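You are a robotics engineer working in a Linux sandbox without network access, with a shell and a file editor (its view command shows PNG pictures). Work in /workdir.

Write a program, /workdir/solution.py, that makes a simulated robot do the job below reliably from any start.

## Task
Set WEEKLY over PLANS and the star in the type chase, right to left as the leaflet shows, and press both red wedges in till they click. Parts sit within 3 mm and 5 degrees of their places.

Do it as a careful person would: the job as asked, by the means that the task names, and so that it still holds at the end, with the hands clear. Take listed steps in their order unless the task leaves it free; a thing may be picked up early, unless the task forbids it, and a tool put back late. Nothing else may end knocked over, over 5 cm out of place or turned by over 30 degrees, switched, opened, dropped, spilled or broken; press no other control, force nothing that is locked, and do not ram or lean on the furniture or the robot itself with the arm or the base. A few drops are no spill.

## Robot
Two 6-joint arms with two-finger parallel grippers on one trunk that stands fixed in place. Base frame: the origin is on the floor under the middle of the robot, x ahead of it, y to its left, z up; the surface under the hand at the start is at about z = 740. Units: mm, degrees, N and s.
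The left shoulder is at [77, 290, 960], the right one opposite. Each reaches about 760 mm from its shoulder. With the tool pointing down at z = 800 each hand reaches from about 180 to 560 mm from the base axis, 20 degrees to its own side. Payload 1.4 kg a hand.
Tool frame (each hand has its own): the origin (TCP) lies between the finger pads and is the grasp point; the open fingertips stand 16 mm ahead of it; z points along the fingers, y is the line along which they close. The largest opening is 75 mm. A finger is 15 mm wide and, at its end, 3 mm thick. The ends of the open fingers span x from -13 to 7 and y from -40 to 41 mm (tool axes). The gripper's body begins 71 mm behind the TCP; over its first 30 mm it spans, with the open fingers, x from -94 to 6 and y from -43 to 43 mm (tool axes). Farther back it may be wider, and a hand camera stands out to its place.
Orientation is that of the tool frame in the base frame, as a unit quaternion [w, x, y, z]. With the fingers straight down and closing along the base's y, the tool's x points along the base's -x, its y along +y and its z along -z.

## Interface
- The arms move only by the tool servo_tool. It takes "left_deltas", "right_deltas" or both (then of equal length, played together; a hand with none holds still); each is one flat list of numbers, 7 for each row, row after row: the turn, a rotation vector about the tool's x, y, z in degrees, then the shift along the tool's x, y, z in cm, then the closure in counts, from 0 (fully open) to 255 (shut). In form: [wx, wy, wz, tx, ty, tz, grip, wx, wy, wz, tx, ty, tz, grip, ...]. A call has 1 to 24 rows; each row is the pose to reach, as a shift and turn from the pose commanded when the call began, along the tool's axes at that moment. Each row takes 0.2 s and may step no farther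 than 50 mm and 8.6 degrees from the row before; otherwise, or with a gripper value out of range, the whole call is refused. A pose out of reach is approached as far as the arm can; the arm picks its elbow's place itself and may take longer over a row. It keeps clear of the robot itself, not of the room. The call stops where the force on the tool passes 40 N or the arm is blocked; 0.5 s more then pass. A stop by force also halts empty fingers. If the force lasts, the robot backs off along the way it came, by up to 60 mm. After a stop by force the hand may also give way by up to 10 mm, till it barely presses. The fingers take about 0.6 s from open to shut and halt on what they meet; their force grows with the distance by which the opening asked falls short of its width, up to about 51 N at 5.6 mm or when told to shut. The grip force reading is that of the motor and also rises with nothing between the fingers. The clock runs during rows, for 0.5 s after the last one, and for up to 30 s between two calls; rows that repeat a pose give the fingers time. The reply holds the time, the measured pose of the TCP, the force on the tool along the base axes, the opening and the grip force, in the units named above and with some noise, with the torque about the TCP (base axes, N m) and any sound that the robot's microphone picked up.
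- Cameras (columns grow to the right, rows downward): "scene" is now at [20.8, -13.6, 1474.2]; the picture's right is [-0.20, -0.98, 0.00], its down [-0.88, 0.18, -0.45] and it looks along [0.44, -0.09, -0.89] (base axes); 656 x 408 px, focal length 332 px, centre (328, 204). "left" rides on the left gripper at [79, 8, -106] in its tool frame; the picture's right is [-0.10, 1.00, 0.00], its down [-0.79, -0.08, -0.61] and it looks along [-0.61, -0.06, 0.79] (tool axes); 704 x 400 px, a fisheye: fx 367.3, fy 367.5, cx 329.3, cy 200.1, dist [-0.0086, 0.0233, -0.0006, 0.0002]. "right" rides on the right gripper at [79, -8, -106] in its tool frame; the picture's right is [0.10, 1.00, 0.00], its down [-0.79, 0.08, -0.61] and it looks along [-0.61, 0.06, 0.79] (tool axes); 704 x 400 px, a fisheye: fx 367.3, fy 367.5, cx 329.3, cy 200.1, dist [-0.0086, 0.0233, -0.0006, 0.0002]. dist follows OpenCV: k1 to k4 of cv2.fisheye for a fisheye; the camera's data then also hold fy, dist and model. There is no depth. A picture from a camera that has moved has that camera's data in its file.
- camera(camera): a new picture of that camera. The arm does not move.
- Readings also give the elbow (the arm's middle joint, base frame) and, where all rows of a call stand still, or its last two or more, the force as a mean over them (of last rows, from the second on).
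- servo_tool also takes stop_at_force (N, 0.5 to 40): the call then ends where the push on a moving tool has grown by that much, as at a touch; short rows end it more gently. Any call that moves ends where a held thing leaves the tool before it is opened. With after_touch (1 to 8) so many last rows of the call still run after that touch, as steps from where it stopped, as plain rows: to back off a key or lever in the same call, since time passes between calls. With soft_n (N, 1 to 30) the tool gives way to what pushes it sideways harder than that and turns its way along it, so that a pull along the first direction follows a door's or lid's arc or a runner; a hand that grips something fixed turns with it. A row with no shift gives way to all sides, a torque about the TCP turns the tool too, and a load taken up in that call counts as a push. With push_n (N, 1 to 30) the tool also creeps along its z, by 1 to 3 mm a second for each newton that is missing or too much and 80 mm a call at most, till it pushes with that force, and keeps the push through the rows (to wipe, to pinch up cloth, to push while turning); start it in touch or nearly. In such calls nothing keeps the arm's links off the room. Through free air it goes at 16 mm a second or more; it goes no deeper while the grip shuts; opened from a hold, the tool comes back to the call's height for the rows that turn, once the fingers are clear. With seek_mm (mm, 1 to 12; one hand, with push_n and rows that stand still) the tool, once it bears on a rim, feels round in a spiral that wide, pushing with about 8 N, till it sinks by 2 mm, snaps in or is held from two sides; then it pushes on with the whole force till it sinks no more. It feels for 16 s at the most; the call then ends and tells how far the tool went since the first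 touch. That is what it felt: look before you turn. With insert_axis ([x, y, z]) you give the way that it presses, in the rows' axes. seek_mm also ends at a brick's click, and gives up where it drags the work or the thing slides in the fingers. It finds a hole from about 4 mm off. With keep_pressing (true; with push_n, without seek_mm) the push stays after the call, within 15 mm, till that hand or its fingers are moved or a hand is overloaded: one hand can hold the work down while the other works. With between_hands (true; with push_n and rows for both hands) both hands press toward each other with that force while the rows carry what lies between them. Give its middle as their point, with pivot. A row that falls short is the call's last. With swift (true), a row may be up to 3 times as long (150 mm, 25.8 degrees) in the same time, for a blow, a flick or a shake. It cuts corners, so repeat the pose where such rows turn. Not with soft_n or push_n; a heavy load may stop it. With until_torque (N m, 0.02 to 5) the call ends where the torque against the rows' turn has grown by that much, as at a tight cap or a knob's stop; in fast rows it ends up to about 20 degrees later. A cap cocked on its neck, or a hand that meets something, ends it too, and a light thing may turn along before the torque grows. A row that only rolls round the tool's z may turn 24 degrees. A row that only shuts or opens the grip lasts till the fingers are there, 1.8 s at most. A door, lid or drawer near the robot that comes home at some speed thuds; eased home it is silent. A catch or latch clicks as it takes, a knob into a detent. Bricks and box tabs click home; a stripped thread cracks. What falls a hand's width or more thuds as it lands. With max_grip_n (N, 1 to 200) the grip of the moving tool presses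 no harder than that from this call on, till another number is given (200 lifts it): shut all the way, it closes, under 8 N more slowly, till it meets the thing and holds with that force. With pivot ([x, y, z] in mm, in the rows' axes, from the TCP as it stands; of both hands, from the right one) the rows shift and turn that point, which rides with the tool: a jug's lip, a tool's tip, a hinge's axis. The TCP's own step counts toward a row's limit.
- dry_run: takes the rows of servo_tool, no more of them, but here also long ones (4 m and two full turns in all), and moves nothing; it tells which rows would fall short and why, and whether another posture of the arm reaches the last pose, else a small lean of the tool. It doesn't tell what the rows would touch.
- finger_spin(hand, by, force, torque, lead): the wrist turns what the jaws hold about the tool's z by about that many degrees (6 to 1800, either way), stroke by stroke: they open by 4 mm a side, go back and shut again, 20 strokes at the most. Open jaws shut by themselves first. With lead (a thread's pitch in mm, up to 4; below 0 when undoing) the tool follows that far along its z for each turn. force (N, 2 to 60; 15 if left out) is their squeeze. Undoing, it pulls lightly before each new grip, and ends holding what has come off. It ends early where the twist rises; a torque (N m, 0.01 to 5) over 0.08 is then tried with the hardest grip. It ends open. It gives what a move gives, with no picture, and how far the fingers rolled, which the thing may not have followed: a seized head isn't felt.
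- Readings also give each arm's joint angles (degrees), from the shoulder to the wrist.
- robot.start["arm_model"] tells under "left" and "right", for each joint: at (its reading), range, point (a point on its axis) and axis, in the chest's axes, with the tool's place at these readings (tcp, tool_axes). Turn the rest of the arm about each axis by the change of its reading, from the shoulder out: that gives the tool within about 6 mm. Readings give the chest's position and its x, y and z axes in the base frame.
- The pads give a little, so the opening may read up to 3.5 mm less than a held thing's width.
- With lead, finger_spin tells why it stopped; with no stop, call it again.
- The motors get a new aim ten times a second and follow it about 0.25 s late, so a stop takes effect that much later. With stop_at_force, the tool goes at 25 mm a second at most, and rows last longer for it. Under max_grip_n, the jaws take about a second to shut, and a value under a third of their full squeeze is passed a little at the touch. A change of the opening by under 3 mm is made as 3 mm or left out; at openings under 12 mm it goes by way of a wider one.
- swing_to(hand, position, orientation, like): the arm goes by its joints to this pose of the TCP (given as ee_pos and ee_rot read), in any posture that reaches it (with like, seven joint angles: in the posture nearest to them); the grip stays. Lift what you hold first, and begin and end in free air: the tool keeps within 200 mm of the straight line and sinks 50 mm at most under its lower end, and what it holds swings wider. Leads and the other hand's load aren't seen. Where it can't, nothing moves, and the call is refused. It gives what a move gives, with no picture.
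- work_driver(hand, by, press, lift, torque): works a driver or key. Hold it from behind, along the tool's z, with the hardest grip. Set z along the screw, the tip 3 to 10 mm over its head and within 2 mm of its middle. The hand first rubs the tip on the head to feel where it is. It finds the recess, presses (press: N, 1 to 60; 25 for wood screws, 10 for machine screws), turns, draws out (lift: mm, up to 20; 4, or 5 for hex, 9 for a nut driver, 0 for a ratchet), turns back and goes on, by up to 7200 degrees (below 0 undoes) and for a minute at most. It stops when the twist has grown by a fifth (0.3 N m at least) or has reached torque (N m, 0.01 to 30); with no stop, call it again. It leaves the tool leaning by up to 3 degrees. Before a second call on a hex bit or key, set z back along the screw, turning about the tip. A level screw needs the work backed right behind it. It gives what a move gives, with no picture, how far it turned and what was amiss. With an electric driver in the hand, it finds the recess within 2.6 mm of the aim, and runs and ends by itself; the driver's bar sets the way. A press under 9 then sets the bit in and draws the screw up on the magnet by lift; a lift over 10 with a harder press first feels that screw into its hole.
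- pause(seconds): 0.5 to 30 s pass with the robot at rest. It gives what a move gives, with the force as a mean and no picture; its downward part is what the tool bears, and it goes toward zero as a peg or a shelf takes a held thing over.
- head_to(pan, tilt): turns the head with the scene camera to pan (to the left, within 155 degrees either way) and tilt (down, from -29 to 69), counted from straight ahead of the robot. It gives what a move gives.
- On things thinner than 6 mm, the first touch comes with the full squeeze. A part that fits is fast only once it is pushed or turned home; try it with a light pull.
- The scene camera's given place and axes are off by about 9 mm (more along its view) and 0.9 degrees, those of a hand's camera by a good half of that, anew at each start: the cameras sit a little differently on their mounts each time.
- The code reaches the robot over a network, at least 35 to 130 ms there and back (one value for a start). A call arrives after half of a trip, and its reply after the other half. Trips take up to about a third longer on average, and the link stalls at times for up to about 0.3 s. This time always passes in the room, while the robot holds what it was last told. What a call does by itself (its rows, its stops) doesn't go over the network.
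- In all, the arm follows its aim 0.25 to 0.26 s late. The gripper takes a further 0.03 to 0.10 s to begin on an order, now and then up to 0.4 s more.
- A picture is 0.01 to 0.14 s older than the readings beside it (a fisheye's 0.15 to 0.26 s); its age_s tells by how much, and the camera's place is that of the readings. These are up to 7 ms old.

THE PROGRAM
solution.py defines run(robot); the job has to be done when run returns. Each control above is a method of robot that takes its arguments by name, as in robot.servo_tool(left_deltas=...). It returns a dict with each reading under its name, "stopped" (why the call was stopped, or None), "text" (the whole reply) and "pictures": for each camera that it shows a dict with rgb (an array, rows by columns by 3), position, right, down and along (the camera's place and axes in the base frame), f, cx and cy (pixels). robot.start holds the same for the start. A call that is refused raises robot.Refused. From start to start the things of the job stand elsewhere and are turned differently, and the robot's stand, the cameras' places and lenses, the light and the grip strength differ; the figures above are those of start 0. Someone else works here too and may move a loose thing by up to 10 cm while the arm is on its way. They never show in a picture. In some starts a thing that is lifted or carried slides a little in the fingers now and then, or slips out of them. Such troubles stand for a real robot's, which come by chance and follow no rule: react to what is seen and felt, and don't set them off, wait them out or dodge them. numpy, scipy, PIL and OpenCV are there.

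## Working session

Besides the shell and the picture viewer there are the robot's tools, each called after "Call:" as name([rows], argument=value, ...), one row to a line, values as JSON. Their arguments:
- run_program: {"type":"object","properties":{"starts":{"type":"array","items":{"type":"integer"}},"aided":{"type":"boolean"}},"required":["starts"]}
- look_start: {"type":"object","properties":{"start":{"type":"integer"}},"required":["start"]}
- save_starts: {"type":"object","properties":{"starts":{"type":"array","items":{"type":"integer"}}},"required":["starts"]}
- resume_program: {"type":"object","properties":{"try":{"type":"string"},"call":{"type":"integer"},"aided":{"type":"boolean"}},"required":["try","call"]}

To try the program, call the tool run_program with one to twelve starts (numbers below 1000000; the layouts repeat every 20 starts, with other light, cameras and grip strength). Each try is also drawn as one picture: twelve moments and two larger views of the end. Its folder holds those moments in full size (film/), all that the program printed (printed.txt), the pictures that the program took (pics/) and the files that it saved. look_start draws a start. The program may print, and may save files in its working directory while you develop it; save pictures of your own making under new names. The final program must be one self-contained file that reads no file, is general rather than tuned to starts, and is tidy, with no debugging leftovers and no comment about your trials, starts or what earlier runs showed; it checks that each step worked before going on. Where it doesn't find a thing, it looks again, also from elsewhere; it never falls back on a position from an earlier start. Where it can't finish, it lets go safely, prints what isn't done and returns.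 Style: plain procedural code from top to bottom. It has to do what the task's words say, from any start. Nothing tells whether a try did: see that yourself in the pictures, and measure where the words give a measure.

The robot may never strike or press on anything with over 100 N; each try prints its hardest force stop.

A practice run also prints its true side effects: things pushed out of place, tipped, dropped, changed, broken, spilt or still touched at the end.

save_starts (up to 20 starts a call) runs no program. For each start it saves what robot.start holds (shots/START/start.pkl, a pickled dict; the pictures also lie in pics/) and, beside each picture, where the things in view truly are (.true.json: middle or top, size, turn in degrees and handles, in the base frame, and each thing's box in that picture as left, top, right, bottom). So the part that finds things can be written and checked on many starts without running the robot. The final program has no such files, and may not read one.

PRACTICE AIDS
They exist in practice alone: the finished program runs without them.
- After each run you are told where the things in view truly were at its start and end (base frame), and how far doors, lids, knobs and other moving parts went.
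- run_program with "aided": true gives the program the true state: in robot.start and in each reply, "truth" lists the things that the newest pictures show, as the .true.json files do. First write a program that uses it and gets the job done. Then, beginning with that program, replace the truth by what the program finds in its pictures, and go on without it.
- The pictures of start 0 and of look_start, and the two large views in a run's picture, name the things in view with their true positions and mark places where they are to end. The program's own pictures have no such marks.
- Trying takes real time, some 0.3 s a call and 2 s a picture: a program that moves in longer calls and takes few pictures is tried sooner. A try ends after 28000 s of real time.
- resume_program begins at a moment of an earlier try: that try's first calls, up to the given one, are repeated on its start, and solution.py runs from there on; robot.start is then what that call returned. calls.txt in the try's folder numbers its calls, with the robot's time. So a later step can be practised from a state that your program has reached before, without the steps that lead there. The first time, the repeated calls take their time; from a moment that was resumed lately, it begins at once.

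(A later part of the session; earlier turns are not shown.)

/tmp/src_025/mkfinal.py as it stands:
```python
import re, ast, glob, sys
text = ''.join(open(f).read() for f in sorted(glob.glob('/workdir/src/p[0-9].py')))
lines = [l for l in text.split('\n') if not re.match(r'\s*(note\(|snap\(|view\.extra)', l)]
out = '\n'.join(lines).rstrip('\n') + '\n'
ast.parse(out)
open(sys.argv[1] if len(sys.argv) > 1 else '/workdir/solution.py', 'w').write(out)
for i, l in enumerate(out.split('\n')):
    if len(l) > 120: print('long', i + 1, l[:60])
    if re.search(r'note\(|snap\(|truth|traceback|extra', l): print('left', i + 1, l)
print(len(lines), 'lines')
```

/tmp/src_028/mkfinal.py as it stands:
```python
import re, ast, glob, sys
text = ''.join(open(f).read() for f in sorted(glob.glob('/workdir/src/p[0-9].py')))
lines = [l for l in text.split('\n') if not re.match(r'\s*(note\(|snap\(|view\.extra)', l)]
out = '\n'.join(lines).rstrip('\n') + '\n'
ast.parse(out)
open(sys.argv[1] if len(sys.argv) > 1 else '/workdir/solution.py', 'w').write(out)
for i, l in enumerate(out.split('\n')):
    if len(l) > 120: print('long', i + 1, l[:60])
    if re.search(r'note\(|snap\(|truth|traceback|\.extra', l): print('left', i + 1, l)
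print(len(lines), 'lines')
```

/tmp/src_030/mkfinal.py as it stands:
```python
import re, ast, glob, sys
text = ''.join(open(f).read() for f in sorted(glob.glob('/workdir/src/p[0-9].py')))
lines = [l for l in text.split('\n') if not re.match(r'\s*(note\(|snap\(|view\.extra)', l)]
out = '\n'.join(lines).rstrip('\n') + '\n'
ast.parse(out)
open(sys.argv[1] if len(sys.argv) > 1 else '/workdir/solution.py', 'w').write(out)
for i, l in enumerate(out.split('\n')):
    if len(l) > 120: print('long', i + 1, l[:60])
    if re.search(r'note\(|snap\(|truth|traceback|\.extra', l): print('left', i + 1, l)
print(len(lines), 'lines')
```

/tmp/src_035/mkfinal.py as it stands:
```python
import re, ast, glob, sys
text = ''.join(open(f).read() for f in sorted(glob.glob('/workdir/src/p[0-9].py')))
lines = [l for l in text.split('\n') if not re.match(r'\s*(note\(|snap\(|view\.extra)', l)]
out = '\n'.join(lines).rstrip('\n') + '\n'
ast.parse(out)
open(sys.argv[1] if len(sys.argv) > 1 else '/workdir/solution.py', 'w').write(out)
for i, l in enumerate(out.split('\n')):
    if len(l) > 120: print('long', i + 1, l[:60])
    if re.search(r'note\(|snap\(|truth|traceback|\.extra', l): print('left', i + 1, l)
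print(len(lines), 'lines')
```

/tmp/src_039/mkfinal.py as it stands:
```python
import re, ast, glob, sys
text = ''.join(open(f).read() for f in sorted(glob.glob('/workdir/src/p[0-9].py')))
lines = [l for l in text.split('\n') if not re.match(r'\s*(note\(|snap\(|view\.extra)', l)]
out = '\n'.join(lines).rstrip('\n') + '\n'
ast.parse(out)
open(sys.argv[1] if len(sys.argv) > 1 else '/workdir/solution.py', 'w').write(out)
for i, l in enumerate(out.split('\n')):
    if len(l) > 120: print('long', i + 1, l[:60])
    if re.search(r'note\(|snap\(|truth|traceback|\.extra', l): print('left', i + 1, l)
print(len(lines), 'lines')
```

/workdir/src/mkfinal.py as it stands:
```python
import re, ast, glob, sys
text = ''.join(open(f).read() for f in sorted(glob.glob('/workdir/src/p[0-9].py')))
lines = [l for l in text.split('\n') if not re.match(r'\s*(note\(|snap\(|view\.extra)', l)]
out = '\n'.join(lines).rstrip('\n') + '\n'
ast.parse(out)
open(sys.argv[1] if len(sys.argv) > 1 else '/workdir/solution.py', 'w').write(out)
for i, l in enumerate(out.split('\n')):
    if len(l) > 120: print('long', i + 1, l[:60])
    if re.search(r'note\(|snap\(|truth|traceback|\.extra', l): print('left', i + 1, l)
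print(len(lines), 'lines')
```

```bash
cd /workdir && sed -n '1,75p' runs/039_start334/notes.txt | cut -c1-170; sed -n '248,268p' runs/039_start334/notes.txt | cut -c1-220; grep -n -B8 -A12 "RESULT W" runs/039_start332/notes.txt | sed -n 1,60p | cut -c1-200; sed -n '/#23[0-9]/,/#262/p' runs/039_start336/notes.txt | cut -c1-200
```

```text
   8.2 #6 p1 search [(0.82, 436, 53), (0.82, 435, 53), (0.82, 436, 53), (0.69, 368, -127), (0.12, 57, 83), (0.11, 58, 77), (0.1, 49, 87), (0.08, 38, -93), (0.14, 73, 29),
   8.2 #6 p1 way 1.37 0.04
  16.4 #9 p2 search [(0.69, 331, 51), (0.48, 233, 51), (0.69, 333, 51), (0.69, 332, 51), (0.69, 332, 51)]
  16.4 #9 p2 worst 0.04 [0.]
  20.3 #11 p3 search [(0.77, 341, 51), (0.77, 341, 51), (0.77, 341, 51), (0.77, 341, 51), (0.77, 341, 51)]
  20.3 #11 p3 worst 0.28 [0.3 0.3]
  24.4 #13 p4 search [(0.66, 174, 51), (0.66, 174, 51), (0.66, 174, 51), (0.23, 77, 57), (0.26, 64, 46)]
  24.4 #13 p4 worst 0.46 [0.4 0.5 0.4]
  29.4 #15 p5 search [(0.8, 353, 54), (0.8, 353, 54), (0.8, 353, 54), (0.8, 353, 54), (0.8, 352, 54)]
  29.4 #15 p5 worst 0.60 [0.6 0.3 0.6 0.5]
  33.3 #17 p6 search [(0.67, 298, 55), (0.36, 159, 54), (0.36, 160, 54), (0.67, 298, 55), (0.67, 298, 55)]
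  33.3 #17 p6 worst 0.75 [0.6 0.4 0.6 0.8 0.7]
  37.4 #19 p7 search [(0.75, 180, 55), (0.75, 179, 55), (0.75, 179, 55), (0.37, 89, 53), (0.37, 90, 55)]
  37.4 #19 p7 worst 77.32 [ 0.8  0.5  0.9  0.8  2.1 77.3]
  41.6 #21 p8 search [(0.67, 125, 55), (0.5, 114, 56), (0.73, 131, 55), (0.29, 76, 56), (0.16, 73, 53)]
  41.6 #21 p8 worst 75.96 [ 0.7  0.6  1.1  0.5  2.4 76. ]
  49.2 #24 p9 search [(0.77, 138, 55), (0.58, 97, 56), (0.53, 99, 55), (0.42, 53, 56), (0.13, 25, 61)]
  49.2 #24 p9 worst 76.77 [ 0.7  0.4  0.9  1.   1.4 76.8]
  57.4 #28 p10 search [(0.83, 442, 54), (0.83, 442, 54), (0.83, 441, 54), (0.71, 378, -126), (0.11, 57, 83), (0.12, 63, 82), (0.11, 54, 85), (0.08, 42, -97), (0.1, 52, 27
  57.4 #28 p10 way 1.37 0.05
  65.0 #31 p11 search [(0.65, 344, 52), (0.65, 343, 52), (0.65, 344, 52), (0.65, 344, 52), (0.65, 344, 52)]
  65.0 #31 p11 worst 0.04 [0.]
  68.9 #33 p12 search [(0.67, 276, 52), (0.68, 277, 52), (0.68, 277, 52), (0.68, 277, 52), (0.68, 277, 52)]
  68.9 #33 p12 worst 0.23 [0.2 0.2]
  72.8 #35 p13 search [(0.63, 209, 53), (0.63, 209, 53), (0.64, 210, 53), (0.24, 72, 58), (0.24, 88, 48)]
  72.8 #35 p13 worst 1.12 [0.6 0.8 1.1]
  77.2 #37 p14 search [(0.82, 386, 54), (0.82, 387, 54), (0.82, 385, 54), (0.82, 386, 54), (0.82, 386, 54)]
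  77.2 #37 p14 worst 1.21 [0.6 0.7 1.2 0.5]
  81.9 #39 p15 search [(0.76, 267, 55), (0.55, 185, 55), (0.5, 174, 55), (0.76, 267, 55), (0.21, 89, 52)]
  81.9 #39 p15 worst 1.35 [0.4 0.8 1.3 0.8 0.6]
  85.8 #41 p16 search [(0.74, 267, 55), (0.74, 266, 55), (0.74, 267, 55), (0.74, 267, 55), (0.25, 110, 60)]
  85.8 #41 p16 worst 1.28 [0.5 0.8 1.3 0.7 0.5 0.4]
  89.2 #43 p17 search [(0.74, 237, 55), (0.53, 182, 55), (0.74, 237, 55), (0.74, 236, 55), (0.21, 60, 63)]
  89.2 #43 p17 worst 1.48 [0.5 0.9 1.5 0.6 0.4 0.7 0.9]
  95.7 #46 p18 search [(0.65, 300, 55), (0.37, 169, 55), (0.37, 173, 55), (0.65, 301, 55), (0.65, 300, 55)]
  95.7 #46 p18 worst 1.55 [0.5 0.8 1.5 0.5 0.5 0.6 0.9 0.5]
  95.7 #46 p18 worst 1.20 [0.6 0.8 1.2 0.9 0.5 1.  1.2 0.5]
  95.7 #46 p19 cal left 8 [ 0.1  0.9  0.3  4.3  0.5  2.3  0.2 -0.7 -0.  19.6 -0.4 -2.4] [-0.2  0.8 -0.5  4.8  2.8  1.2] [  0.    0.   55.1 380.9 -13.9 760. ]
 109.7 #51 p20 search [(0.68, 222, 56), (0.68, 222, 56), (0.68, 221, 56), (0.68, 221, 56), (0.69, 223, 56)]
 109.7 #51 p20 worst 0.08 [0.1]
 113.3 #53 p21 search [(0.69, 217, 56), (0.48, 187, 56), (0.69, 217, 56), (0.69, 217, 56), (0.69, 217, 56)]
 113.3 #53 p21 worst 0.26 [0.3 0.3]
 117.2 #55 p22 search [(0.7, 356, 52), (0.39, 197, 52), (0.7, 356, 52), (0.7, 356, 52), (0.7, 357, 52)]
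 117.2 #55 p22 worst 0.57 [0.3 0.4 0.6]
 121.7 #57 p23 search [(0.68, 248, 53), (0.46, 181, 53), (0.68, 248, 53), (0.26, 101, 48), (0.68, 248, 53)]
 121.7 #57 p23 worst 0.72 [0.7 0.5 0.6 0.5]
 125.8 #59 p24 search [(0.68, 198, 54), (0.53, 158, 54), (0.68, 200, 54), (0.15, 32, 47), (0.33, 76, 54)]
 125.8 #59 p24 worst 2.29 [1.5 0.2 0.9 0.4 2.3]
 130.0 #61 p25 search [(0.39, 195, 54), (0.45, 222, 54), (0.66, 334, 54), (0.39, 197, 54), (0.39, 196, 54)]
 130.0 #61 p25 worst 2.96 [1.1 0.4 0.7 0.3 3.  0.8]
 134.2 #63 p26 search [(0.73, 270, 54), (0.47, 173, 54), (0.47, 166, 54), (0.21, 66, 58), (0.18, 77, 56)]
 134.2 #63 p26 worst 2.78 [1.2 0.4 0.6 0.3 2.8 1.  0.4]
 141.6 #66 p27 search [(0.75, 158, 54), (0.75, 158, 54), (0.75, 158, 54), (0.75, 158, 54), (0.27, 73, 54)]
 141.6 #66 p27 worst 2.56 [1.5 0.3 0.7 0.3 2.6 1.3 0.5 1. ]
 141.6 #66 p27 worst 2.66 [1.4 0.4 0.7 0.3 2.7 1.  0.5 1.1]
 141.6 #66 p28 cal right 8 [ 0.2  0.9  0.   2.2  0.3 -2.2 -0.1 -0.8 -0.   9.1 -3.2 -1.9] [  0.2  -0.1  -0.3   7.    5.2 -12.2] [  0.    0.   54.1 377.4 -15.1 760. ]
 145.4 #68 p29 chase 0.85 175.70 [ 0.   0.1 -0.1 -0.6  0.1  0.6]
 145.4 #68 p29 way 0.00 0.08
 155.1 #71 p30 survey right [450.8   5.3 892.1] 139.70 
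 165.7 #75 p31 survey right [229.9  -3.6 892.1] 95.22 wedge wedge N
 174.3 #78 p32 survey right [ 457.7 -337.1  891.4] 80.58 wedge wedge N A E L K M L
 179.8 #80 p33 survey right [473.3 -39.9 934.7] 51.85 wedge A E L K M L wedge N
 187.2 #83 p34 survey right [ 386.6 -384.   891.4] 47.49 wedge A E L K M L wedge N S R
 198.2 #87 p35 survey left [394.2 295.8 902.4] 37.91 wedge A E L K M L wedge N S R * Y T P W
 209.1 #91 p36 survey left [527.9 473.7 904.5] 35.01 wedge A E L K M L wedge N S R * T W Y P
 215.5 #94 p37 survey left [387.9  26.9 902.4] 22.48 wedge A E L K M L N S R * T W Y P wedge
 220.4 #96 p38 survey left [441.7 421.3 902.4] 15.83 wedge A E L K M L N S R T Y P wedge * W E
 220.4 #96 p38 ===== W  left 0.67 [  -0.1   -0.1 -102.   411.5  310.7  757.4] lean 0.14 None
 229.4 #99 p39 sight 0.69 [-0.4  0.6 -0.1  1.6 -1.  -0.8] 
 233.1 #101 p39 down [-0.2  0.  -0.1  0.5  0.5 -0.6]
 234.5 #102 p39 grip 23.20 [-0.1 -0.1  0.   0.3  0.4 -0.4]
 247.2 #107 p40 inhand 0.23 [0.  0.7 0.1 0.5 0.1 0.3] 0.22 [ 0.   0.9  0.1  0.1  0.2 -0.3] 
 247.2 #107 p40 chase 0.75 221.31 [-0.3 -0.2  0.   0.6  0.1 -0.5]
 250.9 #109 p40 over [-0.3 -0.3  0.1 -1.8  0.  -1.3]
 252.7 #110 p40 dip [-8.   0.2 -0.1 -7.9  1.6  3.1] [0.3, 0.1, 2.2]
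 945.1 #474 p87 grip 23.20 [-0.4  0.1 -0.   0.3 -1.   1.4]
 950.5 #477 p88 inhand 0.41 [ 0.   0.2 -0.  -1.1  0.1  0. ] 0.41 [ 0.   0.2 -0.  -1.1  0.1  0. ] 
 950.5 #477 p88 chase 0.86 166.37 [ 0.2 -0.  -0.2 -2.   0.7 -1.5]
 955.6 #480 p88 over [-0.1  0.  -0.1 -1.3 -1.2 -0.7]
 957.5 #481 p88 dip [-8.2 -0.   0.1  2.2  1.2  3.5] [-0.8, 0.2, 1.5]
 960.9 #482 p88 home [ 1.7 -0.1 -0.2  1.6  7.  -0.6] 4.16 [-4.4, 4.3, 7.1]
 970.4 #487 p89 chase 0.73 171.72 [-0.  -0.1 -1.7  0.8  3.8  0.4]
 970.4 #487 p89 RESULT Y 0.82 [-0.3  0.5  0.1 -0.5 -0.4  0.3] 0.86 [-0.8  2.7  0.1 -0.6 -0.2  1.1] 
 976.3 #490 p90 inhand 0.47 [ 0.   0.1 -0.  -0.3  0.1  0. ] 0.47 [ 0.   0.1 -0.  -0.3  0.1  0. ] 
 976.3 #490 p90 chase 0.88 166.17 [ 0.1 -0.1 -0.1 -0.7  0.2  0.5]
 982.6 #494 p90 over [ 0.2 -0.1  0.1 -1.1 -1.1 -0.1]
 984.4 #495 p90 dip [ 9.1  0.1 -0.1  1.5  1.7  6.6] [0.5, -1.4, 6.0]
 987.8 #496 p90 home [ 0.5  0.1 -0.1 -0.6  0.5 -0.4] 7.04 [3.1, -3.4, 4.3]
 989.4 #497 p90 press 12 [-0.4  0.4  0.1  2.3  0.8  1.6] [2.0, -1.6, 11.2]
 989.4 #498 p90 !! servo_tool None ['heard: snap']
 991.0 #498 p90 press 17 [-0.7  0.4  0.2  2.1  2.4  4.1] [-0.2, 0.0, 17.4]
 992.7 #500 p90 !! servo_tool None ["left hand out of reach, approached as far as the arm can: row 1 (row 1: the arm can't take that pose from this posture; short by 0.0 mm and 4.0 degrees)"]
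 995.3 #501 p90 opened [-0.2  0.4  0.1  1.3  0.3  0.9] [0.0, 0.8, -1.3]
1006.0 #507 p91 chase 0.67 201.30 [ 0.   0.   0.2 -1.2 -1.  -0.4]
1006.0 #507 p91 RESULT P 0.49 [-0.4  0.   0.3 -0.   0.1  0.1] 0.56 [ 0.4 -0.6  0.6 -1.   2.3  4. ] 
1006.0 #507 p91 RESULT L 0.46 [ 0.1  0.1  0.  -0.5  0.1 -0. ] 0.48 [ 2.5  1.2  0.3 -1.2  1.9  2.8] 
65- 275.4 #119 p37 grip 23.00 [ 0.  -0.1 -0.1 -0.1 -0.2  0.6]
66- 285.7 #123 p38 inhand 0.34 [-0.1  0.2 -0.  -1.  -0.   0.1] 0.35 [-0.1  0.4 -0.  -1.3 -0.  -0.2] 
67- 285.7 #123 p38 chase 0.84 210.34 [-0.   0.1  0.2  0.6 -0.9  0.6]
68- 292.6 #128 p38 over [-0.1 -0.2  0.1  0.1 -1.2 -0.7]
69- 294.4 #129 p38 dip [ 8.2 -0.2  0.  -5.5 -1.7  3.9] [-0.9, 2.5, 3.3]
70- 297.8 #130 p38 home [ 0.1 -0.3 -0.1 -4.6 -0.1  0.3] 3.53 [-2.6, 6.1, 5.5]
71- 299.9 #131 p38 slide [-0.3 -0.3 -0.2  2.9 -1.2  0.8] [9.2, -2.8, 0.9]
72- 304.7 #135 p39 chase 0.78 187.53 [ 0.   0.1 -0.1 -1.1 -0.3  0. ]
73: 304.7 #135 p39 RESULT W 0.52 [ 0.  -0.1  0.3 -0.2  0.3  0.2] 0.51 [ 0.  -0.2  0.3 -0.1  0.3  0.3] 
74- 304.7 #135 p39 ===== E  left 8.73 [  0.3  -0.2  -1.6 511.9 254.8 757.3] lean 0.31 [  0.    0.  120.  432.   32.  751.5]
75- 312.5 #138 p40 sight 0.67 [-1.6  0.5  0.5 -2.  -3.4  0.4] 
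76- 318.2 #142 p40 down [-0.2  0.7 -0.3  0.1  0.5 -0.5]
77- 319.6 #143 p40 grip 18.60 [-0.2  0.7 -0.3  0.1  0.4 -0.4]
78- 331.8 #148 p40 put [ 0.4 -0.2 -0.1 -1.1 -1.3  0.4]
79- 336.9 #152 p41 ===== E  right 1.14 [ -0.1  -0.3 120.3 433.6  30.6 752.9] lean 0.23 None
80- 352.4 #158 p42 sight 0.54 [ 0.2  0.3 -0.5  0.7 -0.1  0.9] 
81- 358.6 #162 p42 down [-0.2  0.4  0.1 -0.5  0.1 -1.2]
82- 360.3 #163 p42 grip 23.10 [-0.2  0.4 -0.  -0.1  0.2 -1.2]
83- 366.1 #166 p43 inhand 0.55 [-0.2  2.  -0.1 -0.  -0.2 -0.4] 0.60 [-0.2  5.3 -0.1  0.2 -0.2 -0.8] 
84- 366.1 #166 p43 chase 0.82 222.86 [ 0.1 -0.2 -0.2  1.7  1.8 -0.2]
85- 369.6 #168 p43 over [ 0.3 -0.4 -0.  -0.7 -0.3 -1.8]
--
219- 853.5 #434 p79 chase 0.80 85.09 [-0.   0.   0.  -0.1 -0.1 -0.5]
220- 859.3 #438 p79 over [-0.4 -0.2  0.2 -0.4 -1.1  0.1]
221- 861.1 #439 p79 dip [ 8.2 -0.2 -0.  -4.6 -1.   1.1] [-2.2, 2.1, 3.5]
222- 864.5 #440 p79 home [-0.1 -0.3  0.1 -4.2 -0.4 -0.8] 1.94 [-5.9, 6.1, 4.9]
223- 866.7 #441 p79 slide [-0.5 -0.6  0.   2.8 -2.1 -0.5] [7.7, -1.7, 1.7]
224- 871.7 #445 p80 chase 0.83 119.39 [ 0.1  0.1  0.1  0.2 -0.  -0.3]
225- 871.7 #445 p80 RESULT * 0.82 [-0.  -0.4 -0.1 -0.4  0.4  0.3] 0.84 [ 0.1 -0.8 -0.2  0.2  0.4  0.8] 
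226- 875.3 #447 p81 chase 0.67 193.74 [ 0.1 -0.   0.2  0.1  0.1 -0. ]
227: 875.3 #447 p81 RESULT W 0.61 [-0.1 -0.3  0.1 -0.1  0.2  0.1] 0.62 [-0.1 -1.1 -0.2  0.   0.3 -0. ] 
228- 875.3 #447 p81 RESULT E 0.53 [-0.3  0.1 -0.2 -0.1 -0.  -0.1] 0.54 [-2.2 -0.4 -0.7  0.3 -2.   2.2] 
229- 875.3 #447 p81 RESULT E 0.55 [-0.1  0.3  0.1 -0.1 -0.1 -0.2] 0.55 [-1.8  2.   1.2  0.2 -1.9  1.9] 
230- 875.3 #447 p81 RESULT K 0.54 [-0.1  0.4 -0.  -0.1 -0.1 -0. ] 0.56 [-0.4  1.2  0.3  0.8 -1.9  2.6] 
231- 875.3 #447 p81 RESULT L 0.53 [ 0.1  0.3 -0.1 -0.5 -0.   0. ] 0.54 [-0.2  0.7  0.6  0.6 -1.6  2.4] 
232- 875.3 #447 p81 RESULT Y 0.65 [-0.  -0.2 -0.1 -0.6  0.1  0.1] 0.65 [ 0.4 -0.4 -0.4 -0.8  0.5 -0.3] 
233- 881.2 #450 p82 inspect wedge left [(0.75, [0, 0, 1], -165, 0.0), (0.75, [0, 0, 1], -165, 0.0), (0.65, [0, 0, 1], 152, 0.0), (0.65, [0, 0, 1], 152, 0.0)]
234- 881.2 #450 p82 ===== wedge  left 9.11 [   0.2   -0.  -129.5  269.6  304.1  755.6] lean 0.13 [  0.    0.  120.  352.   76.  750.5]
235- 886.4 #452 p83 sight 0.71 [ 0.2  0.2 -0.1  0.4 -0.5  0.6] 
236- 893.3 #457 p83 down [ 0.5 -0.5  0.  -2.  -1.2 -1.2]
237- 894.7 #458 p83 grip 23.20 [ 0.4 -0.6  0.2 -1.7 -1.5 -1.5]
238- 905.5 #463 p83 put [-0.1 -0.1  0.  -1.   1.   1.2]
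239- 913.9 #469 p85 inspect wedge left [(0.61, [0, 0, 1], 38, 0.0), (0.61, [0, 0, 1], 38, 0.0), (0.49, [0, 0, 1], 171, 0.0), (0.49, [0, 0, 1], 171, 0.0)]
--
267- 997.9 #516 p91 over [-0.4  1.   0.4  1.1 -1.4  1.1]
268- 999.6 #517 p91 dip [-9.5 -1.1 -0.2  3.4 -1.6  9.6] [2.2, 0.7, 8.3]
269-1003.0 #518 p91 home [-0.2 -0.6 -0.2  2.3  0.8  1.9] 7.67 [-8.1, -4.9, 5.3]
270-1004.6 #519 p91 press 12 [-0.1  0.6 -0.   1.3 -0.1 -0.8] [-0.8, -0.9, 12.7]
271-1004.6 #520 p91 !! servo_tool None ['heard: snap']
272-1006.2 #520 p91 press 17 [-0.1  0.5 -0.   1.2 -0.3  1.5] [-1.8, -1.2, 16.6]
273-1009.0 #522 p91 opened [-0.1  0.4 -0.   0.8 -0.5  4.5] [-0.5, -0.3, 4.8]
274-1013.8 #525 p92 chase 0.75 152.38 [ 0.  -0.1 -0.   0.1  0.8 -0.5]
275:1013.8 #525 p92 RESULT W 0.58 [ 0.   0.   0.  -0.1 -0.   0. ] 0.58 [-0.   0.6 -0.3  0.7  0.8  8.9] 
276-1013.8 #525 p92 RESULT E 0.70 [-0.4  0.1 -0.1  0.  -0.3  0.3] 0.77 [-1.9  1.2 -0.2  0.1 -0.5  2.2] 
277-1013.8 #525 p92 RESULT E 0.71 [-0.1  0.1  0.2  0.3 -0.4  0.3] 0.76 [-1.   1.8  0.2  0.3 -0.5  1.7] 
278-1013.8 #525 p92 RESULT K 0.73 [ 0.   0.2 -0.1  0.2 -0.2  0.2] 0.75 [ 0.2  1.6 -0.1  0.7 -0.1  2.6] 
279-1013.8 #525 p92 RESULT L 0.71 [-0.1  0.2 -0.  -0.1 -0.2  0.1] 0.74 [-1.5  1.   0.2  0.1 -0.4  1. ] 
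280-1013.8 #525 p92 RESULT Y 0.85 [ 0.1 -0.1  0.2 -0.4  0.2  0.1] 0.86 [ 0.9 -1.  -0.   0.8  0.4  2. ] 
281-1013.8 #525 p92 RESULT P 0.54 [-1.  -0.2  0.1 -0.3 -0.3  0.2] 0.69 [-2.7 -2.   0.5  0.1 -0.2  1.7] 
282-1013.8 #525 p92 RESULT L 0.48 [-0.7 -0.  -0.1 -0.5 -0.4  0.1] 0.62 [-5.3  2.3  0.  -0.1  1.7  8.6] 
 486.9 #231 p51 sight 0.69 [-0.3  0.8  0.5  2.2 -0.   1.6] 
 492.0 #234 p51 down [-0.1 -0.  -0.  -1.4 -0.3 -1. ]
 493.5 #235 p51 grip 23.00 [-0.3 -0.2  0.1 -1.8 -0.4 -1.1]
 502.4 #239 p52 inhand 0.35 [0.1 1.  0.1 0.5 0.5 0.1] 0.37 [0.1 1.  0.1 0.5 0.5 0. ] 
 502.4 #239 p52 chase 0.30 101.93 [-0.2  0.   0.1  0.6 -1.  -0.5]
 509.2 #242 p53 chase 0.81 207.13 [-0.  -0.2 -0.  -0.  -0.7  0.2]
 515.7 #245 p54 inhand 0.42 [0.1 0.4 0.1 0.  0.1 0.1] 0.42 [ 0.1  0.4  0.1 -0.1  0.1 -0.2] 
 515.7 #245 p54 chase 0.31 99.16 [-0.4  0.   0.   0.9 -0.  -0.6]
 523.4 #250 p54 over [-0.2  0.1  0.2 -0.5  0.4 -0.5]
 525.3 #251 p54 dip [ 9.1 -0.2  0.1 -5.9  2.6  9.9] [-0.3, -1.1, 8.1]
 528.8 #252 p54 home [ 0.5 -0.3 -0.2 -7.8  1.5  2. ] 7.88 [2.8, -4.7, 4.1]
 531.0 #253 p54 slide [ 0.1 -0.2  0.   0.3  1.2  2.4] [-8.9, -0.4, 2.8]
 535.9 #257 p55 chase 0.55 103.92 [-0.1 -0.5  0.   0.3 -0.3 -1. ]
 535.9 #257 p55 RESULT P 0.50 [-0.   0.1  0.2 -0.7  0.2  0.2] 0.53 [ 0.3  3.5  0.1 -0.4  0.2  1.7] 
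 535.9 #257 p55 ===== L  right 8.84 [  -0.6    0.   119.7  396.3 -309.3  758.9] lean 0.48 [   0.     0.     0.   344.  -304.   757.5]
 553.1 #263 p56 sight 0.59 [-0.7 -0.3  1.9  0.4  1.1  3.1] 
 556.6 #265 p56 down [-0.1  0.2  0.  -0.8 -1.  -0.9]
 558.1 #266 p56 grip 17.30 [-0.1  0.1  0.  -0.7 -1.1 -1. ]
 570.3 #271 p56 put [ 0.1  0.7 -0.1  0.  -0.8 -5.6]
 575.4 #275 p57 ===== L  right 1.71 [  -0.1    0.4   -1.7  345.5 -301.2  759.1] lean 0.37 None
 581.8 #278 p58 sight 0.67 [ 0.3 -1.1  1.  -0.7 -1.4  0.4] 
 588.0 #282 p58 down [-0.   0.  -0.1  1.1  0.2 -0.6]
 589.5 #283 p58 grip 23.00 [-0.  -0.2  0.   0.4 -0.1 -0.2]
 594.8 #286 p59 inhand 0.64 [-0.1 -0.5 -0.  -0.4  0.7  0.2] 0.63 [-0.1 -0.4 -0.  -0.2  0.7 -0. ] 
 594.8 #286 p59 chase 0.81 114.37 [-0.2  0.3  0.3 -1.1 -0.6  1.1]
 600.9 #290 p59 over [ 0.6 -0.   0.1 -0.5  0.  -1.5]
 602.8 #291 p59 dip [ 8.4  0.2 -0.2 -8.5 -0.3  9. ] [-0.6, 0.1, 6.2]
 606.3 #292 p59 home [ 0.3  0.5  0.  -9.4  0.4  0.7] 8.37 [-2.8, -3.6, 5.8]
 608.6 #293 p59 slide [ 0.4 -0.3 -0.   1.2  2.3  0.7] [-12.2, -5.7, 0.9]
 613.9 #297 p60 chase 0.87 113.69 [ 0.1  0.2 -0.1  0.5 -0.5 -0.6]
 613.9 #297 p60 RESULT L 0.63 [ 0.2 -0.1  0.  -0.6 -0.3  0.2] 0.64 [-0.3 -0.4 -0.  -1.2 -0.4  1.2] 
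 613.9 #297 p60 ===== A  right 10.56 [  -0.1    0.1   69.   217.3 -339.   758.6] lean 12.01 [   0.     0.    30.   252.  -268.   757.5]
 619.4 #299 p61 sight 0.73 [-0.7 -0.1 -0.8 -1.6  2.8  2.7] 
 627.0 #304 p61 down [-0.8  0.2 -0.5 -0.1 -0.2 -0.9]
 628.4 #305 p61 grip 22.10 [-0.8  0.2 -0.5  0.1  0.1 -0.8]
 636.8 #309 p61 put [-0.4  1.5  0.7  3.4 -1.1 -2.6]
 641.8 #313 p62 ===== A  right 1.58 [  -0.1    0.1   29.6  249.9 -263.9  759.7] lean 0.13 None
 648.2 #316 p63 sight 0.70 [-0.1 -0.1 -0.5 -0.3 -1.   0.6] 
 655.8 #321 p63 down [-0.6  0.7 -0.3  1.8  0.5  0.6]
 657.3 #322 p63 grip 23.00 [-0.5  0.9 -0.2  2.2  0.5  0.6]
 663.2 #325 p64 inhand 0.49 [ 0.  -1.2 -0.1 -0.5  0.7 -0.3] 0.50 [-0.  -1.  -0.1 -0.2  0.7 -0.8] 
 663.2 #325 p64 chase 0.83 93.73 [ 0.1  0.1  0.2 -0.8  0.7  0.6]
 668.1 #328 p64 over [-0.1 -0.  -0.   0.  -0.4 -1.1]
 670.0 #329 p64 dip [ 9.   0.4  0.  -9.   1.9  7.7] [1.7, 0.7, 6.1]
 673.4 #330 p64 home [-0.1  0.2  0.2 -8.9  0.5 -0.8] 8.44 [-5.1, -3.5, 5.3]
 675.7 #331 p64 slide [ 0.2 -0.5 -0.2  2.1  1.7 -0.3] [-9.0, -5.3, 1.7]
 681.0 #335 p65 chase 0.85 102.93 [-0.1  0.1 -0.   0.2 -0.4 -0.6]
 681.0 #335 p65 RESULT A 0.58 [-0.1 -0.5 -0.2 -1.5 -0.2  0.2] 0.60 [-1.1 -1.1 -0.6 -2.1 -0.5  1.5] 
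 681.0 #335 p65 ===== N  left 1.67 [  0.   -0.1  67.8 406.9 348.6 758.5] lean 11.93 None
 692.8 #340 p66 sight 0.72 [ 0.4 -1.3  0.   0.2 -0.2 -0.7] 
 699.0 #344 p66 down [ 0.4  0.5  0.5 -0.1  0.9 -0.7]
 700.4 #345 p66 grip 23.00 [ 0.4  0.5  0.6  0.7  0.5 -0.5]
 706.1 #348 p67 inhand 0.61 [-0.  -0.3  0.1 -0.1 -0.6  0. ] 0.61 [-0.   0.   0.1  0.2 -0.6 -0.8] 
 706.1 #348 p67 chase 0.87 117.05 [ 0.2  0.2 -0.2  0.4  2.   0.7]
 709.8 #350 p67 over [ 0.3 -0.4  0.4  0.3 -0.9 -1.3]
 711.7 #351 p67 dip [-8.5 -0.1 -0.2 -7.7  0.6  2.3] [0.0, -1.1, 2.5]
 715.1 #352 p67 home [ 0.4 -0.1  0.1 -7.7  0.7 -1.5] 3.72 [-4.8, 3.6, 4.9]
 717.4 #353 p67 slide [ 0.  -1.  -0.2  2.5 -0.7 -1.4] [-9.5, 0.0, 1.9]
 723.0 #357 p68 chase 0.90 128.95 [0.1 0.1 0.1 0.7 0.  0.3]
 723.0 #357 p68 RESULT N 0.64 [-0.3 -1.  -0.3 -1.7  0.1  0.3] 0.68 [-0.5 -1.7 -0.4 -1.8  0.1  0.9] 
 723.0 #357 p68 ===== S  right 2.56 [  -0.    -0.3   41.3  305.  -272.4  758.7] lean 5.77 None
 737.2 #363 p69 sight 0.77 [ 0.1 -0.2 -0.   0.1  1.1  0.5] 
 742.5 #366 p69 down [ 0.   0.2 -0.   0.   0.3  0.6]
 743.9 #367 p69 grip 23.00 [-0.   0.4 -0.   0.5  0.6  1. ]
 748.8 #370 p70 inhand 0.13 [-0.   0.2  0.  -0.1  0.3  0.1] 0.71 [-0.2 -0.2 -0.  -1.2  0.9 -0.6] 
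 748.8 #370 p70 chase 0.90 125.53 [-0.2 -0.3  0.1 -2.1 -1.1 -0.8]
 753.7 #373 p70 over [-0.1 -0.4 -0.1 -1.1 -0.4 -1.9]
 755.6 #374 p70 dip [ 9.   0.   0.3 -7.4  2.9  7.4] [-0.5, -0.8, 6.1]
 759.0 #375 p70 home [-0.2  0.2  0.  -7.5  0.4 -0.9] 8.35 [-3.7, -3.2, 5.1]
 761.3 #376 p70 slide [ 0.1 -0.8  0.   3.7  2.2 -1.2] [-10.3, -4.6, 2.1]
 766.4 #380 p71 chase 0.91 173.14 [-0.  -0.  -0.2  0.6 -1.3 -0.5]
 766.4 #380 p71 RESULT S 0.59 [-0.2 -0.5  0.1 -0.8  0.  -0.1] 0.63 [-1.4 -0.8 -0.  -1.  -0.2  0.3] 
 766.4 #380 p71 ===== *  left 1.37 [  -0.2   -0.1 -128.6  446.6  225.5  758.2] lean 5.78 None
 778.5 #385 p72 sight 0.78 [ -0.8   1.1 -71.7  -0.1   0.5  -1.5] 
 778.5 #385 p72 not there
 778.5 #385 p72 ===== *  left 1.37 [ -0.4  -0.6 159.7 447.  225.2 756.7] lean 6.19 None
 782.9 #387 p73 sight 0.79 [ 0.3  0.9  0.3 -0.2  0.9  0.2] 
 791.5 #393 p73 down [ 0.   0.2  0.1  0.1 -0.6 -1.2]
 793.1 #394 p73 grip 23.00 [ 0.1  0.3  0.   0.7 -0.1 -1.3]
 801.8 #398 p74 inhand 0.27 [-0.  -0.6  0.   0.7  0.2 -0.3] 0.27 [-0.  -0.6  0.   0.7  0.2 -0.3] 
 801.8 #398 p74 chase 0.76 98.27 [-0.1 -0.1  0.1  1.   2.8 -1. ]
 809.6 #403 p74 over [-0.3 -0.1 -0.   0.9 -0.4  0.6]
 811.5 #404 p74 dip [ 9.1  0.  -0.1 -6.7  3.3  8. ] [-1.5, 1.3, 6.3]
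 814.9 #405 p74 home [ 0.2 -0.5 -0.2 -5.8  0.5 -0.2] 8.23 [3.0, -4.7, 4.1]
 817.2 #406 p74 slide [ 0.3 -0.3 -0.2  1.   0.3  0.2] [-8.4, 1.2, 3.1]
 822.1 #410 p75 chase 0.74 110.48 [ 0.1 -0.  -0.  -0.3 -0.1 -0.2]
 822.1 #410 p75 RESULT * 0.80 [ 0.3 -0.3 -0.3 -1.3 -0.5  0.1] 0.83 [ 0.1 -1.1 -0.3 -0.2 -0.7  1.6] 
 829.1 #413 p76 chase 0.84 178.68 [ 0.1 -0.3 -0.2  1.6 -1.1  1.5]
 829.1 #413 p76 RESULT W 0.63 [-0.3 -0.1  0.1 -0.2 -0.3  0.3] 0.62 [-9.7  0.6 -2.7 -1.2 -1.3  2.5] 
 829.1 #413 p76 RESULT E 0.56 [-1.  -0.   0.1  0.  -0.3  0.4] 0.71 [-10.5   2.6  -0.3  -0.1  -2.3  -1. ] 
 829.1 #413 p76 RESULT E 0.61 [-0.9  0.  -0.   0.3 -0.4  0.4] 0.67 [-1.6 -0.5  0.1 -0.3  0.2  3.6] 
 829.1 #413 p76 RESULT K 0.61 [-0.6 -0.3 -0.3  0.  -0.4  0.3] 0.66 [-1.6 -2.   0.2 -0.1  0.3  3.9] 
 829.1 #413 p76 RESULT L 0.50 [-0.4 -0.2  0.2 -0.2 -0.5  0.2] 0.54 [-1.9  1.9  0.2 -0.7  0.3  3.8] 
 829.1 #413 p76 RESULT Y 0.76 [-1.2  0.5  0.3 -1.  -0.1  0. ] 0.83 [-2.1  2.9  0.2 -1.4 -0.3  0.1] 
 834.2 #415 p77 inspect wedge left [(0.67, [0, 0, 1], -31, 0.0), (0.67, [0, 0, 1], -31, 0.0), (0.54, [0, 0, 1], -82, 0.0), (0.54, [0, 0, 1], -82, 0.0)]
 834.2 #415 p77 ===== wedge  left 2.00 [ -0.    0.3 -75.9 273.2 179.3 756.2] lean 6.23 None
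 838.8 #417 p78 sight 0.60 [ 0.5  0.6  0.2 -0.6 -1.4 -0.8] 
 842.5 #419 p78 down [ 0.2  0.2 -0.2 -1.   0.2  0.7]
 844.0 #420 p78 grip 23.00 [-0.1  0.2 -0.1 -1.3 -0.1  1.2]
 851.8 #424 p79 inhand 0.36 [ 0.   0.1 -0.  -1.2  0.3 -0. ] 0.36 [ 0.   0.1 -0.  -1.2  0.3 -0. ] 
 851.8 #424 p79 chase 0.92 137.99 [-0.  -0.1 -0.1 -0.2  0.7  0.5]
 858.4 #428 p79 over [-0.1 -0.9 -0.3  0.4 -0.4  1.3]
 860.2 #429 p79 dip [-7.9 -0.5  0.5 -0.3  1.1  1.1] [0.1, -0.8, 2.7]
 863.7 #430 p79 home [ 1.   0.1  0.2 -0.3  3.3 -1.6] 2.72 [-3.2, 3.8, 5.4]
 865.4 #431 p79 press 12 [-1.   0.  -0.2  0.1  3.1  2.3] [-1.0, 0.4, 11.6]
 867.0 #432 p79 press 17 [-1.   0.  -0.3 -0.5  3.6  2.7] [0.0, 0.2, 16.6]
 867.0 #433 p79 !! servo_tool None ['heard: snap']
 868.6 #433 p79 press 22 [-1.1 -0.  -0.5 -1.5  4.3  4.1] [0.6, -1.0, 22.6]
 871.8 #435 p79 opened [-1.4  0.  -0.2  0.2  5.   3. ] [1.0, 1.0, 6.9]
 878.2 #438 p80 chase 0.72 160.07 [ 0.1 -0.2 -0.4 -0.   0.7 -0.5]
 878.2 #438 p80 RESULT P 0.55 [-0.1  0.1 -0.  -0.5  0.1 -0. ] 0.57 [ 0.9  1.2 -0.3 -1.9  1.8  3. ] 
 878.2 #438 p80 RESULT L 0.45 [ 0.1  0.3 -0.  -0.7 -0.1  0.1] 0.51 [ 2.4  3.5  0.1 -2.   1.6  2.8] 
 878.2 #438 p80 RESULT A 0.48 [-0.   0.1 -0.  -1.2 -0.1  0.2] 0.54 [-7.7  0.1 -1.5 -1.2 -1.5  0.5] 
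 878.2 #438 p80 RESULT N 0.57 [-0.1  0.2  0.2 -1.  -0.2  0.3] 0.59 [-8.1  0.1 -1.5 -1.2 -0.7  2.2] 
 878.2 #438 p80 RESULT S 0.41 [ 0.1  0.  -0.2 -0.5 -0.2  0.1] 0.48 [ 0.4 -5.1  1.3  0.5 -0.3 -0.3] 
 878.2 #438 p80 RESULT * 0.69 [-0.2  0.4 -0.  -0.6 -0.2  0.3] 0.68 [-7.6  4.8 -0.3 -1.5 -2.4 -1.6] 
 883.4 #440 p81 inspect wedge left [(0.68, [0, 0, 1], -23, 0.0), (0.68, [0, 0, 1], -23, 0.0), (0.43, [0, 0, 1], 82, 0.0), (0.43, [0, 0, 1], 82, 0.0)]
 883.4 #440 p81 ===== wedge  left 1.50 [  0.1   0.1  53.6 273.2 252.  756.9] lean 0.18 None
 888.7 #442 p82 sight 0.62 [ 0.5  0.8  0.2  0.1 -0.1  0.4] 
 894.8 #446 p82 down [-0.2  0.2  0.3  0.7  0.7  1.3]
 896.3 #447 p82 grip 23.00 [-0.3  0.4  0.1  0.9  1.1  1.6]
 901.5 #450 p83 inhand 0.50 [-0.   0.1  0.   0.1 -0.2  0. ] 0.50 [-0.   0.1  0.   0.1 -0.2  0. ] 
 901.5 #450 p83 chase 0.90 133.02 [ 0.  -0.1 -0.1 -0.2  0.   0.6]
 907.9 #454 p83 over [-0.2 -0.2  0.   0.3  0.2 -0.5]
 909.8 #455 p83 dip [ 8.9 -0.3 -0.1 -0.3  2.   7.6] [-2.4, 3.0, 5.5]
 913.3 #456 p83 home [ 0.1  0.1 -0.5 -0.9  1.1  0.6] 7.07 [0.7, -2.7, 4.2]
 914.9 #457 p83 press 12 [-0.3 -0.1  0.4  0.8  1.5  0.3] [0.8, -1.5, 10.8]
 914.9 #458 p83 !! servo_tool None ['heard: snap']
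 916.5 #458 p83 press 17 [-0.5 -0.1  0.4  1.1  2.1  2.3] [-0.1, -0.2, 17.2]
 919.6 #460 p83 opened [-0.4 -0.   0.3 -0.   1.9  2.6] [-0.5, 0.6, 6.0]
 926.5 #463 p84 chase 0.59 146.12 [-0.1  0.1  0.1 -0.2 -0.1 -0.4]
 926.5 #463 p84 RESULT W 0.61 [-0.2 -0.1  0.1 -0.1 -0.3  0.2] 0.62 [-0.6  0.6  0.1 -1.   0.2  2.1] 
 926.5 #463 p84 RESULT E 0.58 [-1.   0.1  0.   0.3 -0.3  0.3] 0.70 [-10.6   1.6  -0.1   0.4  -2.4  -1.3] 
 926.5 #463 p84 RESULT E 0.61 [-0.8 -0.   0.   0.6 -0.4  0.5] 0.67 [-1.5 -1.6  0.1  0.2  0.2  3.5] 
 926.5 #463 p84 RESULT K 0.60 [-0.5 -0.2 -0.2  0.4 -0.5  0.3] 0.64 [-1.5 -2.2  0.1  0.4  0.3  3.9] 
 926.5 #463 p84 RESULT L 0.51 [-0.5  0.   0.3  0.3 -0.5  0.2] 0.60 [-12.7   8.3  -1.7  -1.3  -1.1   4.8] 
 926.5 #463 p84 RESULT Y 0.75 [-1.4 -0.   0.4 -0.2 -0.3 -0.1] 0.77 [-2.2  0.5  0.5 -0.3 -0.3 -0.1] 
 926.5 #463 p84 RESULT P 0.57 [-0.1 -0.  -0.1 -0.3  0.2 -0.1] 0.58 [ 0.8  0.4 -0.  -1.6  1.7  2.8] 
 926.5 #463 p84 RESULT L 0.47 [ 0.1  0.2  0.1 -0.4 -0.1  0.1] 0.50 [ 2.5  3.2  0.6 -1.8  1.6  2.7] 
 926.5 #463 p84 RESULT A 0.49 [-0.2  0.   0.1 -0.9 -0.   0.2] 0.56 [-8.  -0.9 -0.6 -0.8 -1.3  0.8] 
 926.5 #463 p84 RESULT N 0.56 [-0.2 -0.1 -0.1 -0.7 -0.1  0.3] 0.58 [-7.9  0.6 -1.6 -1.1 -0.7  2.3] 
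 926.5 #463 p84 RESULT S 0.40 [ 0.2 -0.1 -0.2 -0.3 -0.1  0.1] 0.40 [ 1.  -0.2 -0.7 -0.3  0.2  0.4] 
 926.5 #463 p84 RESULT * 0.66 [-0.3  0.  -0.2 -0.1 -0.2  0.2] 0.65 [-7.5 -1.5  0.1 -0.1 -2.4 -1.9] 
 926.5 #463 p84 RESULT wedge 0.74 [ 0.5  0.2 -0.1 -0.5 -0.1  0.2] 0.92 [-0.6  3.4 -0.3 -0.1  0.8  4. ] 
 926.5 #463 p84 RESULT wedge 0.56 [ 0.1  0.1 -0.1 -0.6 -0.1 -0. ] 0.63 [ 1.6  3.8 -2.  -0.2  1.7  3.1] 
```

```bash
cd /workdir && python3 src/mkfinal.py && wc solution.py && grep -n -i -E "note\(|snap\(|truth|pickle|open\(|debug|trial|start [0-9]|traceback" solution.py; awk 'length>120' solution.py | wc -l; python3 -m pyflakes solution.py; sed -n 1,150p solution.py
```

```text
1983 lines
 1980 12867 93168 solution.py
0
"""Sets WEEKLY over PLANS and the star in the type chase and locks both lines with the red wedges.

Lengths are in mm and angles in degrees; a pose is a 4 x 4 matrix. The arms' readings are some degrees off, so
each arm is first calibrated against the chase, and every grip and every setting is aimed from a fresh picture.
"""
import itertools
import re
from types import SimpleNamespace

import cv2
import numpy as np
from numpy.linalg import inv, norm
from scipy.ndimage import median_filter, minimum_filter1d
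from scipy.optimize import least_squares
from scipy.spatial.transform import Rotation

S = SimpleNamespace()  # the robot and all that is known about the room; filled in by start_up


# ---------------------------------------------------------------- poses

def shift(x, y, z):
    m = np.eye(4)
    m[:3, 3] = x, y, z
    return m


def turn(axis, degrees):
    c, s = np.cos(np.radians(degrees)), np.sin(np.radians(degrees))
    i, j = (axis + 1) % 3, (axis + 2) % 3
    m = np.eye(4)
    m[i, i], m[i, j], m[j, i], m[j, j] = c, -s, s, c
    return m


def pose(v):
    """The pose given by a rotation vector and a shift."""
    m = shift(*v[3:6])
    m[:3, :3] = cv2.Rodrigues(np.radians(v[:3]).astype(float))[0]
    return m


def twist(m):
    """The rotation vector and the shift of a pose."""
    return np.r_[Rotation.from_matrix(m[:3, :3]).as_rotvec(degrees=True), m[:3, 3]]


def place(m, points):
    return np.asarray(points, float) @ m[:3, :3].T + m[:3, 3]


def raised(m, height):
    return shift(0, 0, height) @ m


def apart(a, b):
    """The level distance between two poses."""
    return norm(a[:2, 3] - b[:2, 3])


def unit(v):
    return v / (norm(v, axis=-1, keepdims=True) + 1e-9)


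# ---------------------------------------------------------------- the arms' geometry

SIDE = {'left': 1, 'right': -1}
DOWN = np.diag([-1., 1, -1, 1])
JOINT_LOW = np.array([-100, -50, -62, -170, -60, -113])
JOINT_HIGH = np.array([100, 100, 78, -10, 60, 113])
PLAY = np.array([-.38, -.08, 0, -.1, -.15, -.1])  # a link trails its motor by this share of the motor's own lag
# Balls that cover the hand (tool x, y, z, radius) and the box that covers the robot's own front.
HAND_BALLS = np.array([[-15, 0, -8, 65], [92, 0, -128, 28], [-50, 0, -88, 92], [-43, 0, -164, 84],
                       [-5, 41, -56, 44], [-5, -41, -56, 44]])
BODY_LOW, BODY_HIGH = np.array([-200, -429, 815]), np.array([142, 429, 856])
HAND_CORNERS = np.array([(0, 0, 16)] + [corner for y in (-1, 1) for corner in (
    (-94, 43 * y, -52), (6, 50 * y, -65), (-94, 43 * y, -200), (104, 22 * y, -88))])
WRIST, WRIST_RADIUS = (-44, 0, -240), 100


def shoulder(hand):
    return shift(60, 300 * SIDE[hand], 960)


def forward(hand, q):
    """The tool's pose as it is read at the joint angles q."""
    return (shoulder(hand) @ turn(2, q[0]) @ shift(20, 0, 0) @ turn(1, q[1]) @ shift(0, 0, 264) @ turn(1, q[2])
            @ shift(245, 0, 60) @ turn(1, q[3]) @ shift(0, 0, -74) @ turn(0, q[4]) @ turn(2, q[5])
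            @ shift(-44, 0, -166.3) @ DOWN)


def inverse(hand, m):
    """The joint angles at which the tool is read at pose m; beyond reach the arm is stretched toward it."""
    wrist = inv(shoulder(hand)) @ m @ DOWN @ shift(44, 0, 166.3)
    swing = np.degrees(np.arctan2(wrist[1, 3], wrist[0, 3]))
    w = turn(2, -swing) @ wrist
    pitch = np.arctan2(w[0, 2], w[2, 2])
    out, up = w[0, 3] - 20 + 74 * np.sin(pitch), w[2, 3] + 74 * np.cos(pitch)
    forearm = np.hypot(245, 60)
    bend = np.arccos(np.clip((out ** 2 + up ** 2 - 264 ** 2 - forearm ** 2) / (2 * 264 * forearm), -1, 1))
    lift = np.arctan2(out, up) - np.arctan2(forearm * np.sin(bend), 264 + forearm * np.cos(bend))
    elbow = bend - np.arctan2(245, 60)
    return np.r_[swing, np.degrees([lift, elbow, pitch - lift - elbow, np.arcsin(np.clip(-w[1, 2], -1, 1)),
                                    np.arctan2(w[1, 0], w[1, 1])])]


def base_error(hand, error):
    return shoulder(hand) @ pose(error[6:12]) @ inv(shoulder(hand))


def true_tool(hand, q, error):
    """Where the tool truly is, given the joints' offsets and the error of the arm's base."""
    return base_error(hand, error) @ forward(hand, q + error[:6])


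def joints_for(hand, m):
    """The readings at which the tool is truly at pose m."""
    arm = S.arms[hand]
    return inverse(hand, arm.base_inverse @ m) - arm.error[:6]


def cramp(hand, q):
    """How near a posture is to the joints' ends or the robot's body: 0 is far from them, infinite is too near."""
    spare = np.minimum(q - JOINT_LOW, JOINT_HIGH - q)
    if spare.min() < 0:
        return np.inf
    balls = place(forward(hand, q), HAND_BALLS[:, :3])
    room = (norm(balls - np.clip(balls, BODY_LOW, BODY_HIGH), axis=1) - HAND_BALLS[:, 3]).min()
    if room < 9:
        return np.inf
    return (np.maximum(0, 1 - spare / [10, 10, 25, 8, 10, 8]) ** 2).sum() * 3 + max(0, 1 - room / 28) * 4


def strain(hand, m):
    """How awkward a pose of the tool is for the arm, or how near the table or the leaflet; infinite is impossible."""
    cost = cramp(hand, joints_for(hand, m))
    if cost == np.inf:
        return cost
    corners = place(m, HAND_CORNERS)
    height = corners[1:, 2].min() - TABLE
    x, y, z = np.vstack([corners, place(m, WRIST) + [WRIST_RADIUS, 0, 0]]).T
    too_far = (x - np.interp(y, MAP_Y, S.back) - LEAFLET_LEAN * (z - TABLE)).max()
    return np.inf if height < 12 else cost + max(0, 38 - height) / 12 + max(0, too_far + 12) ** 2 / 50


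# ---------------------------------------------------------------- moving the arms

FRICTION = np.array([.34, 1.4, .8, .72, .72, .72])  # how far a joint trails its command
SAG = np.array([0, -.15, -.2, 0, 0, 0])
STIFFNESS = np.array([1400, 1400, 1400, 175, 175, 175])  # N mm for each degree that a joint is off its command
python3.13: No module named pyflakes
```

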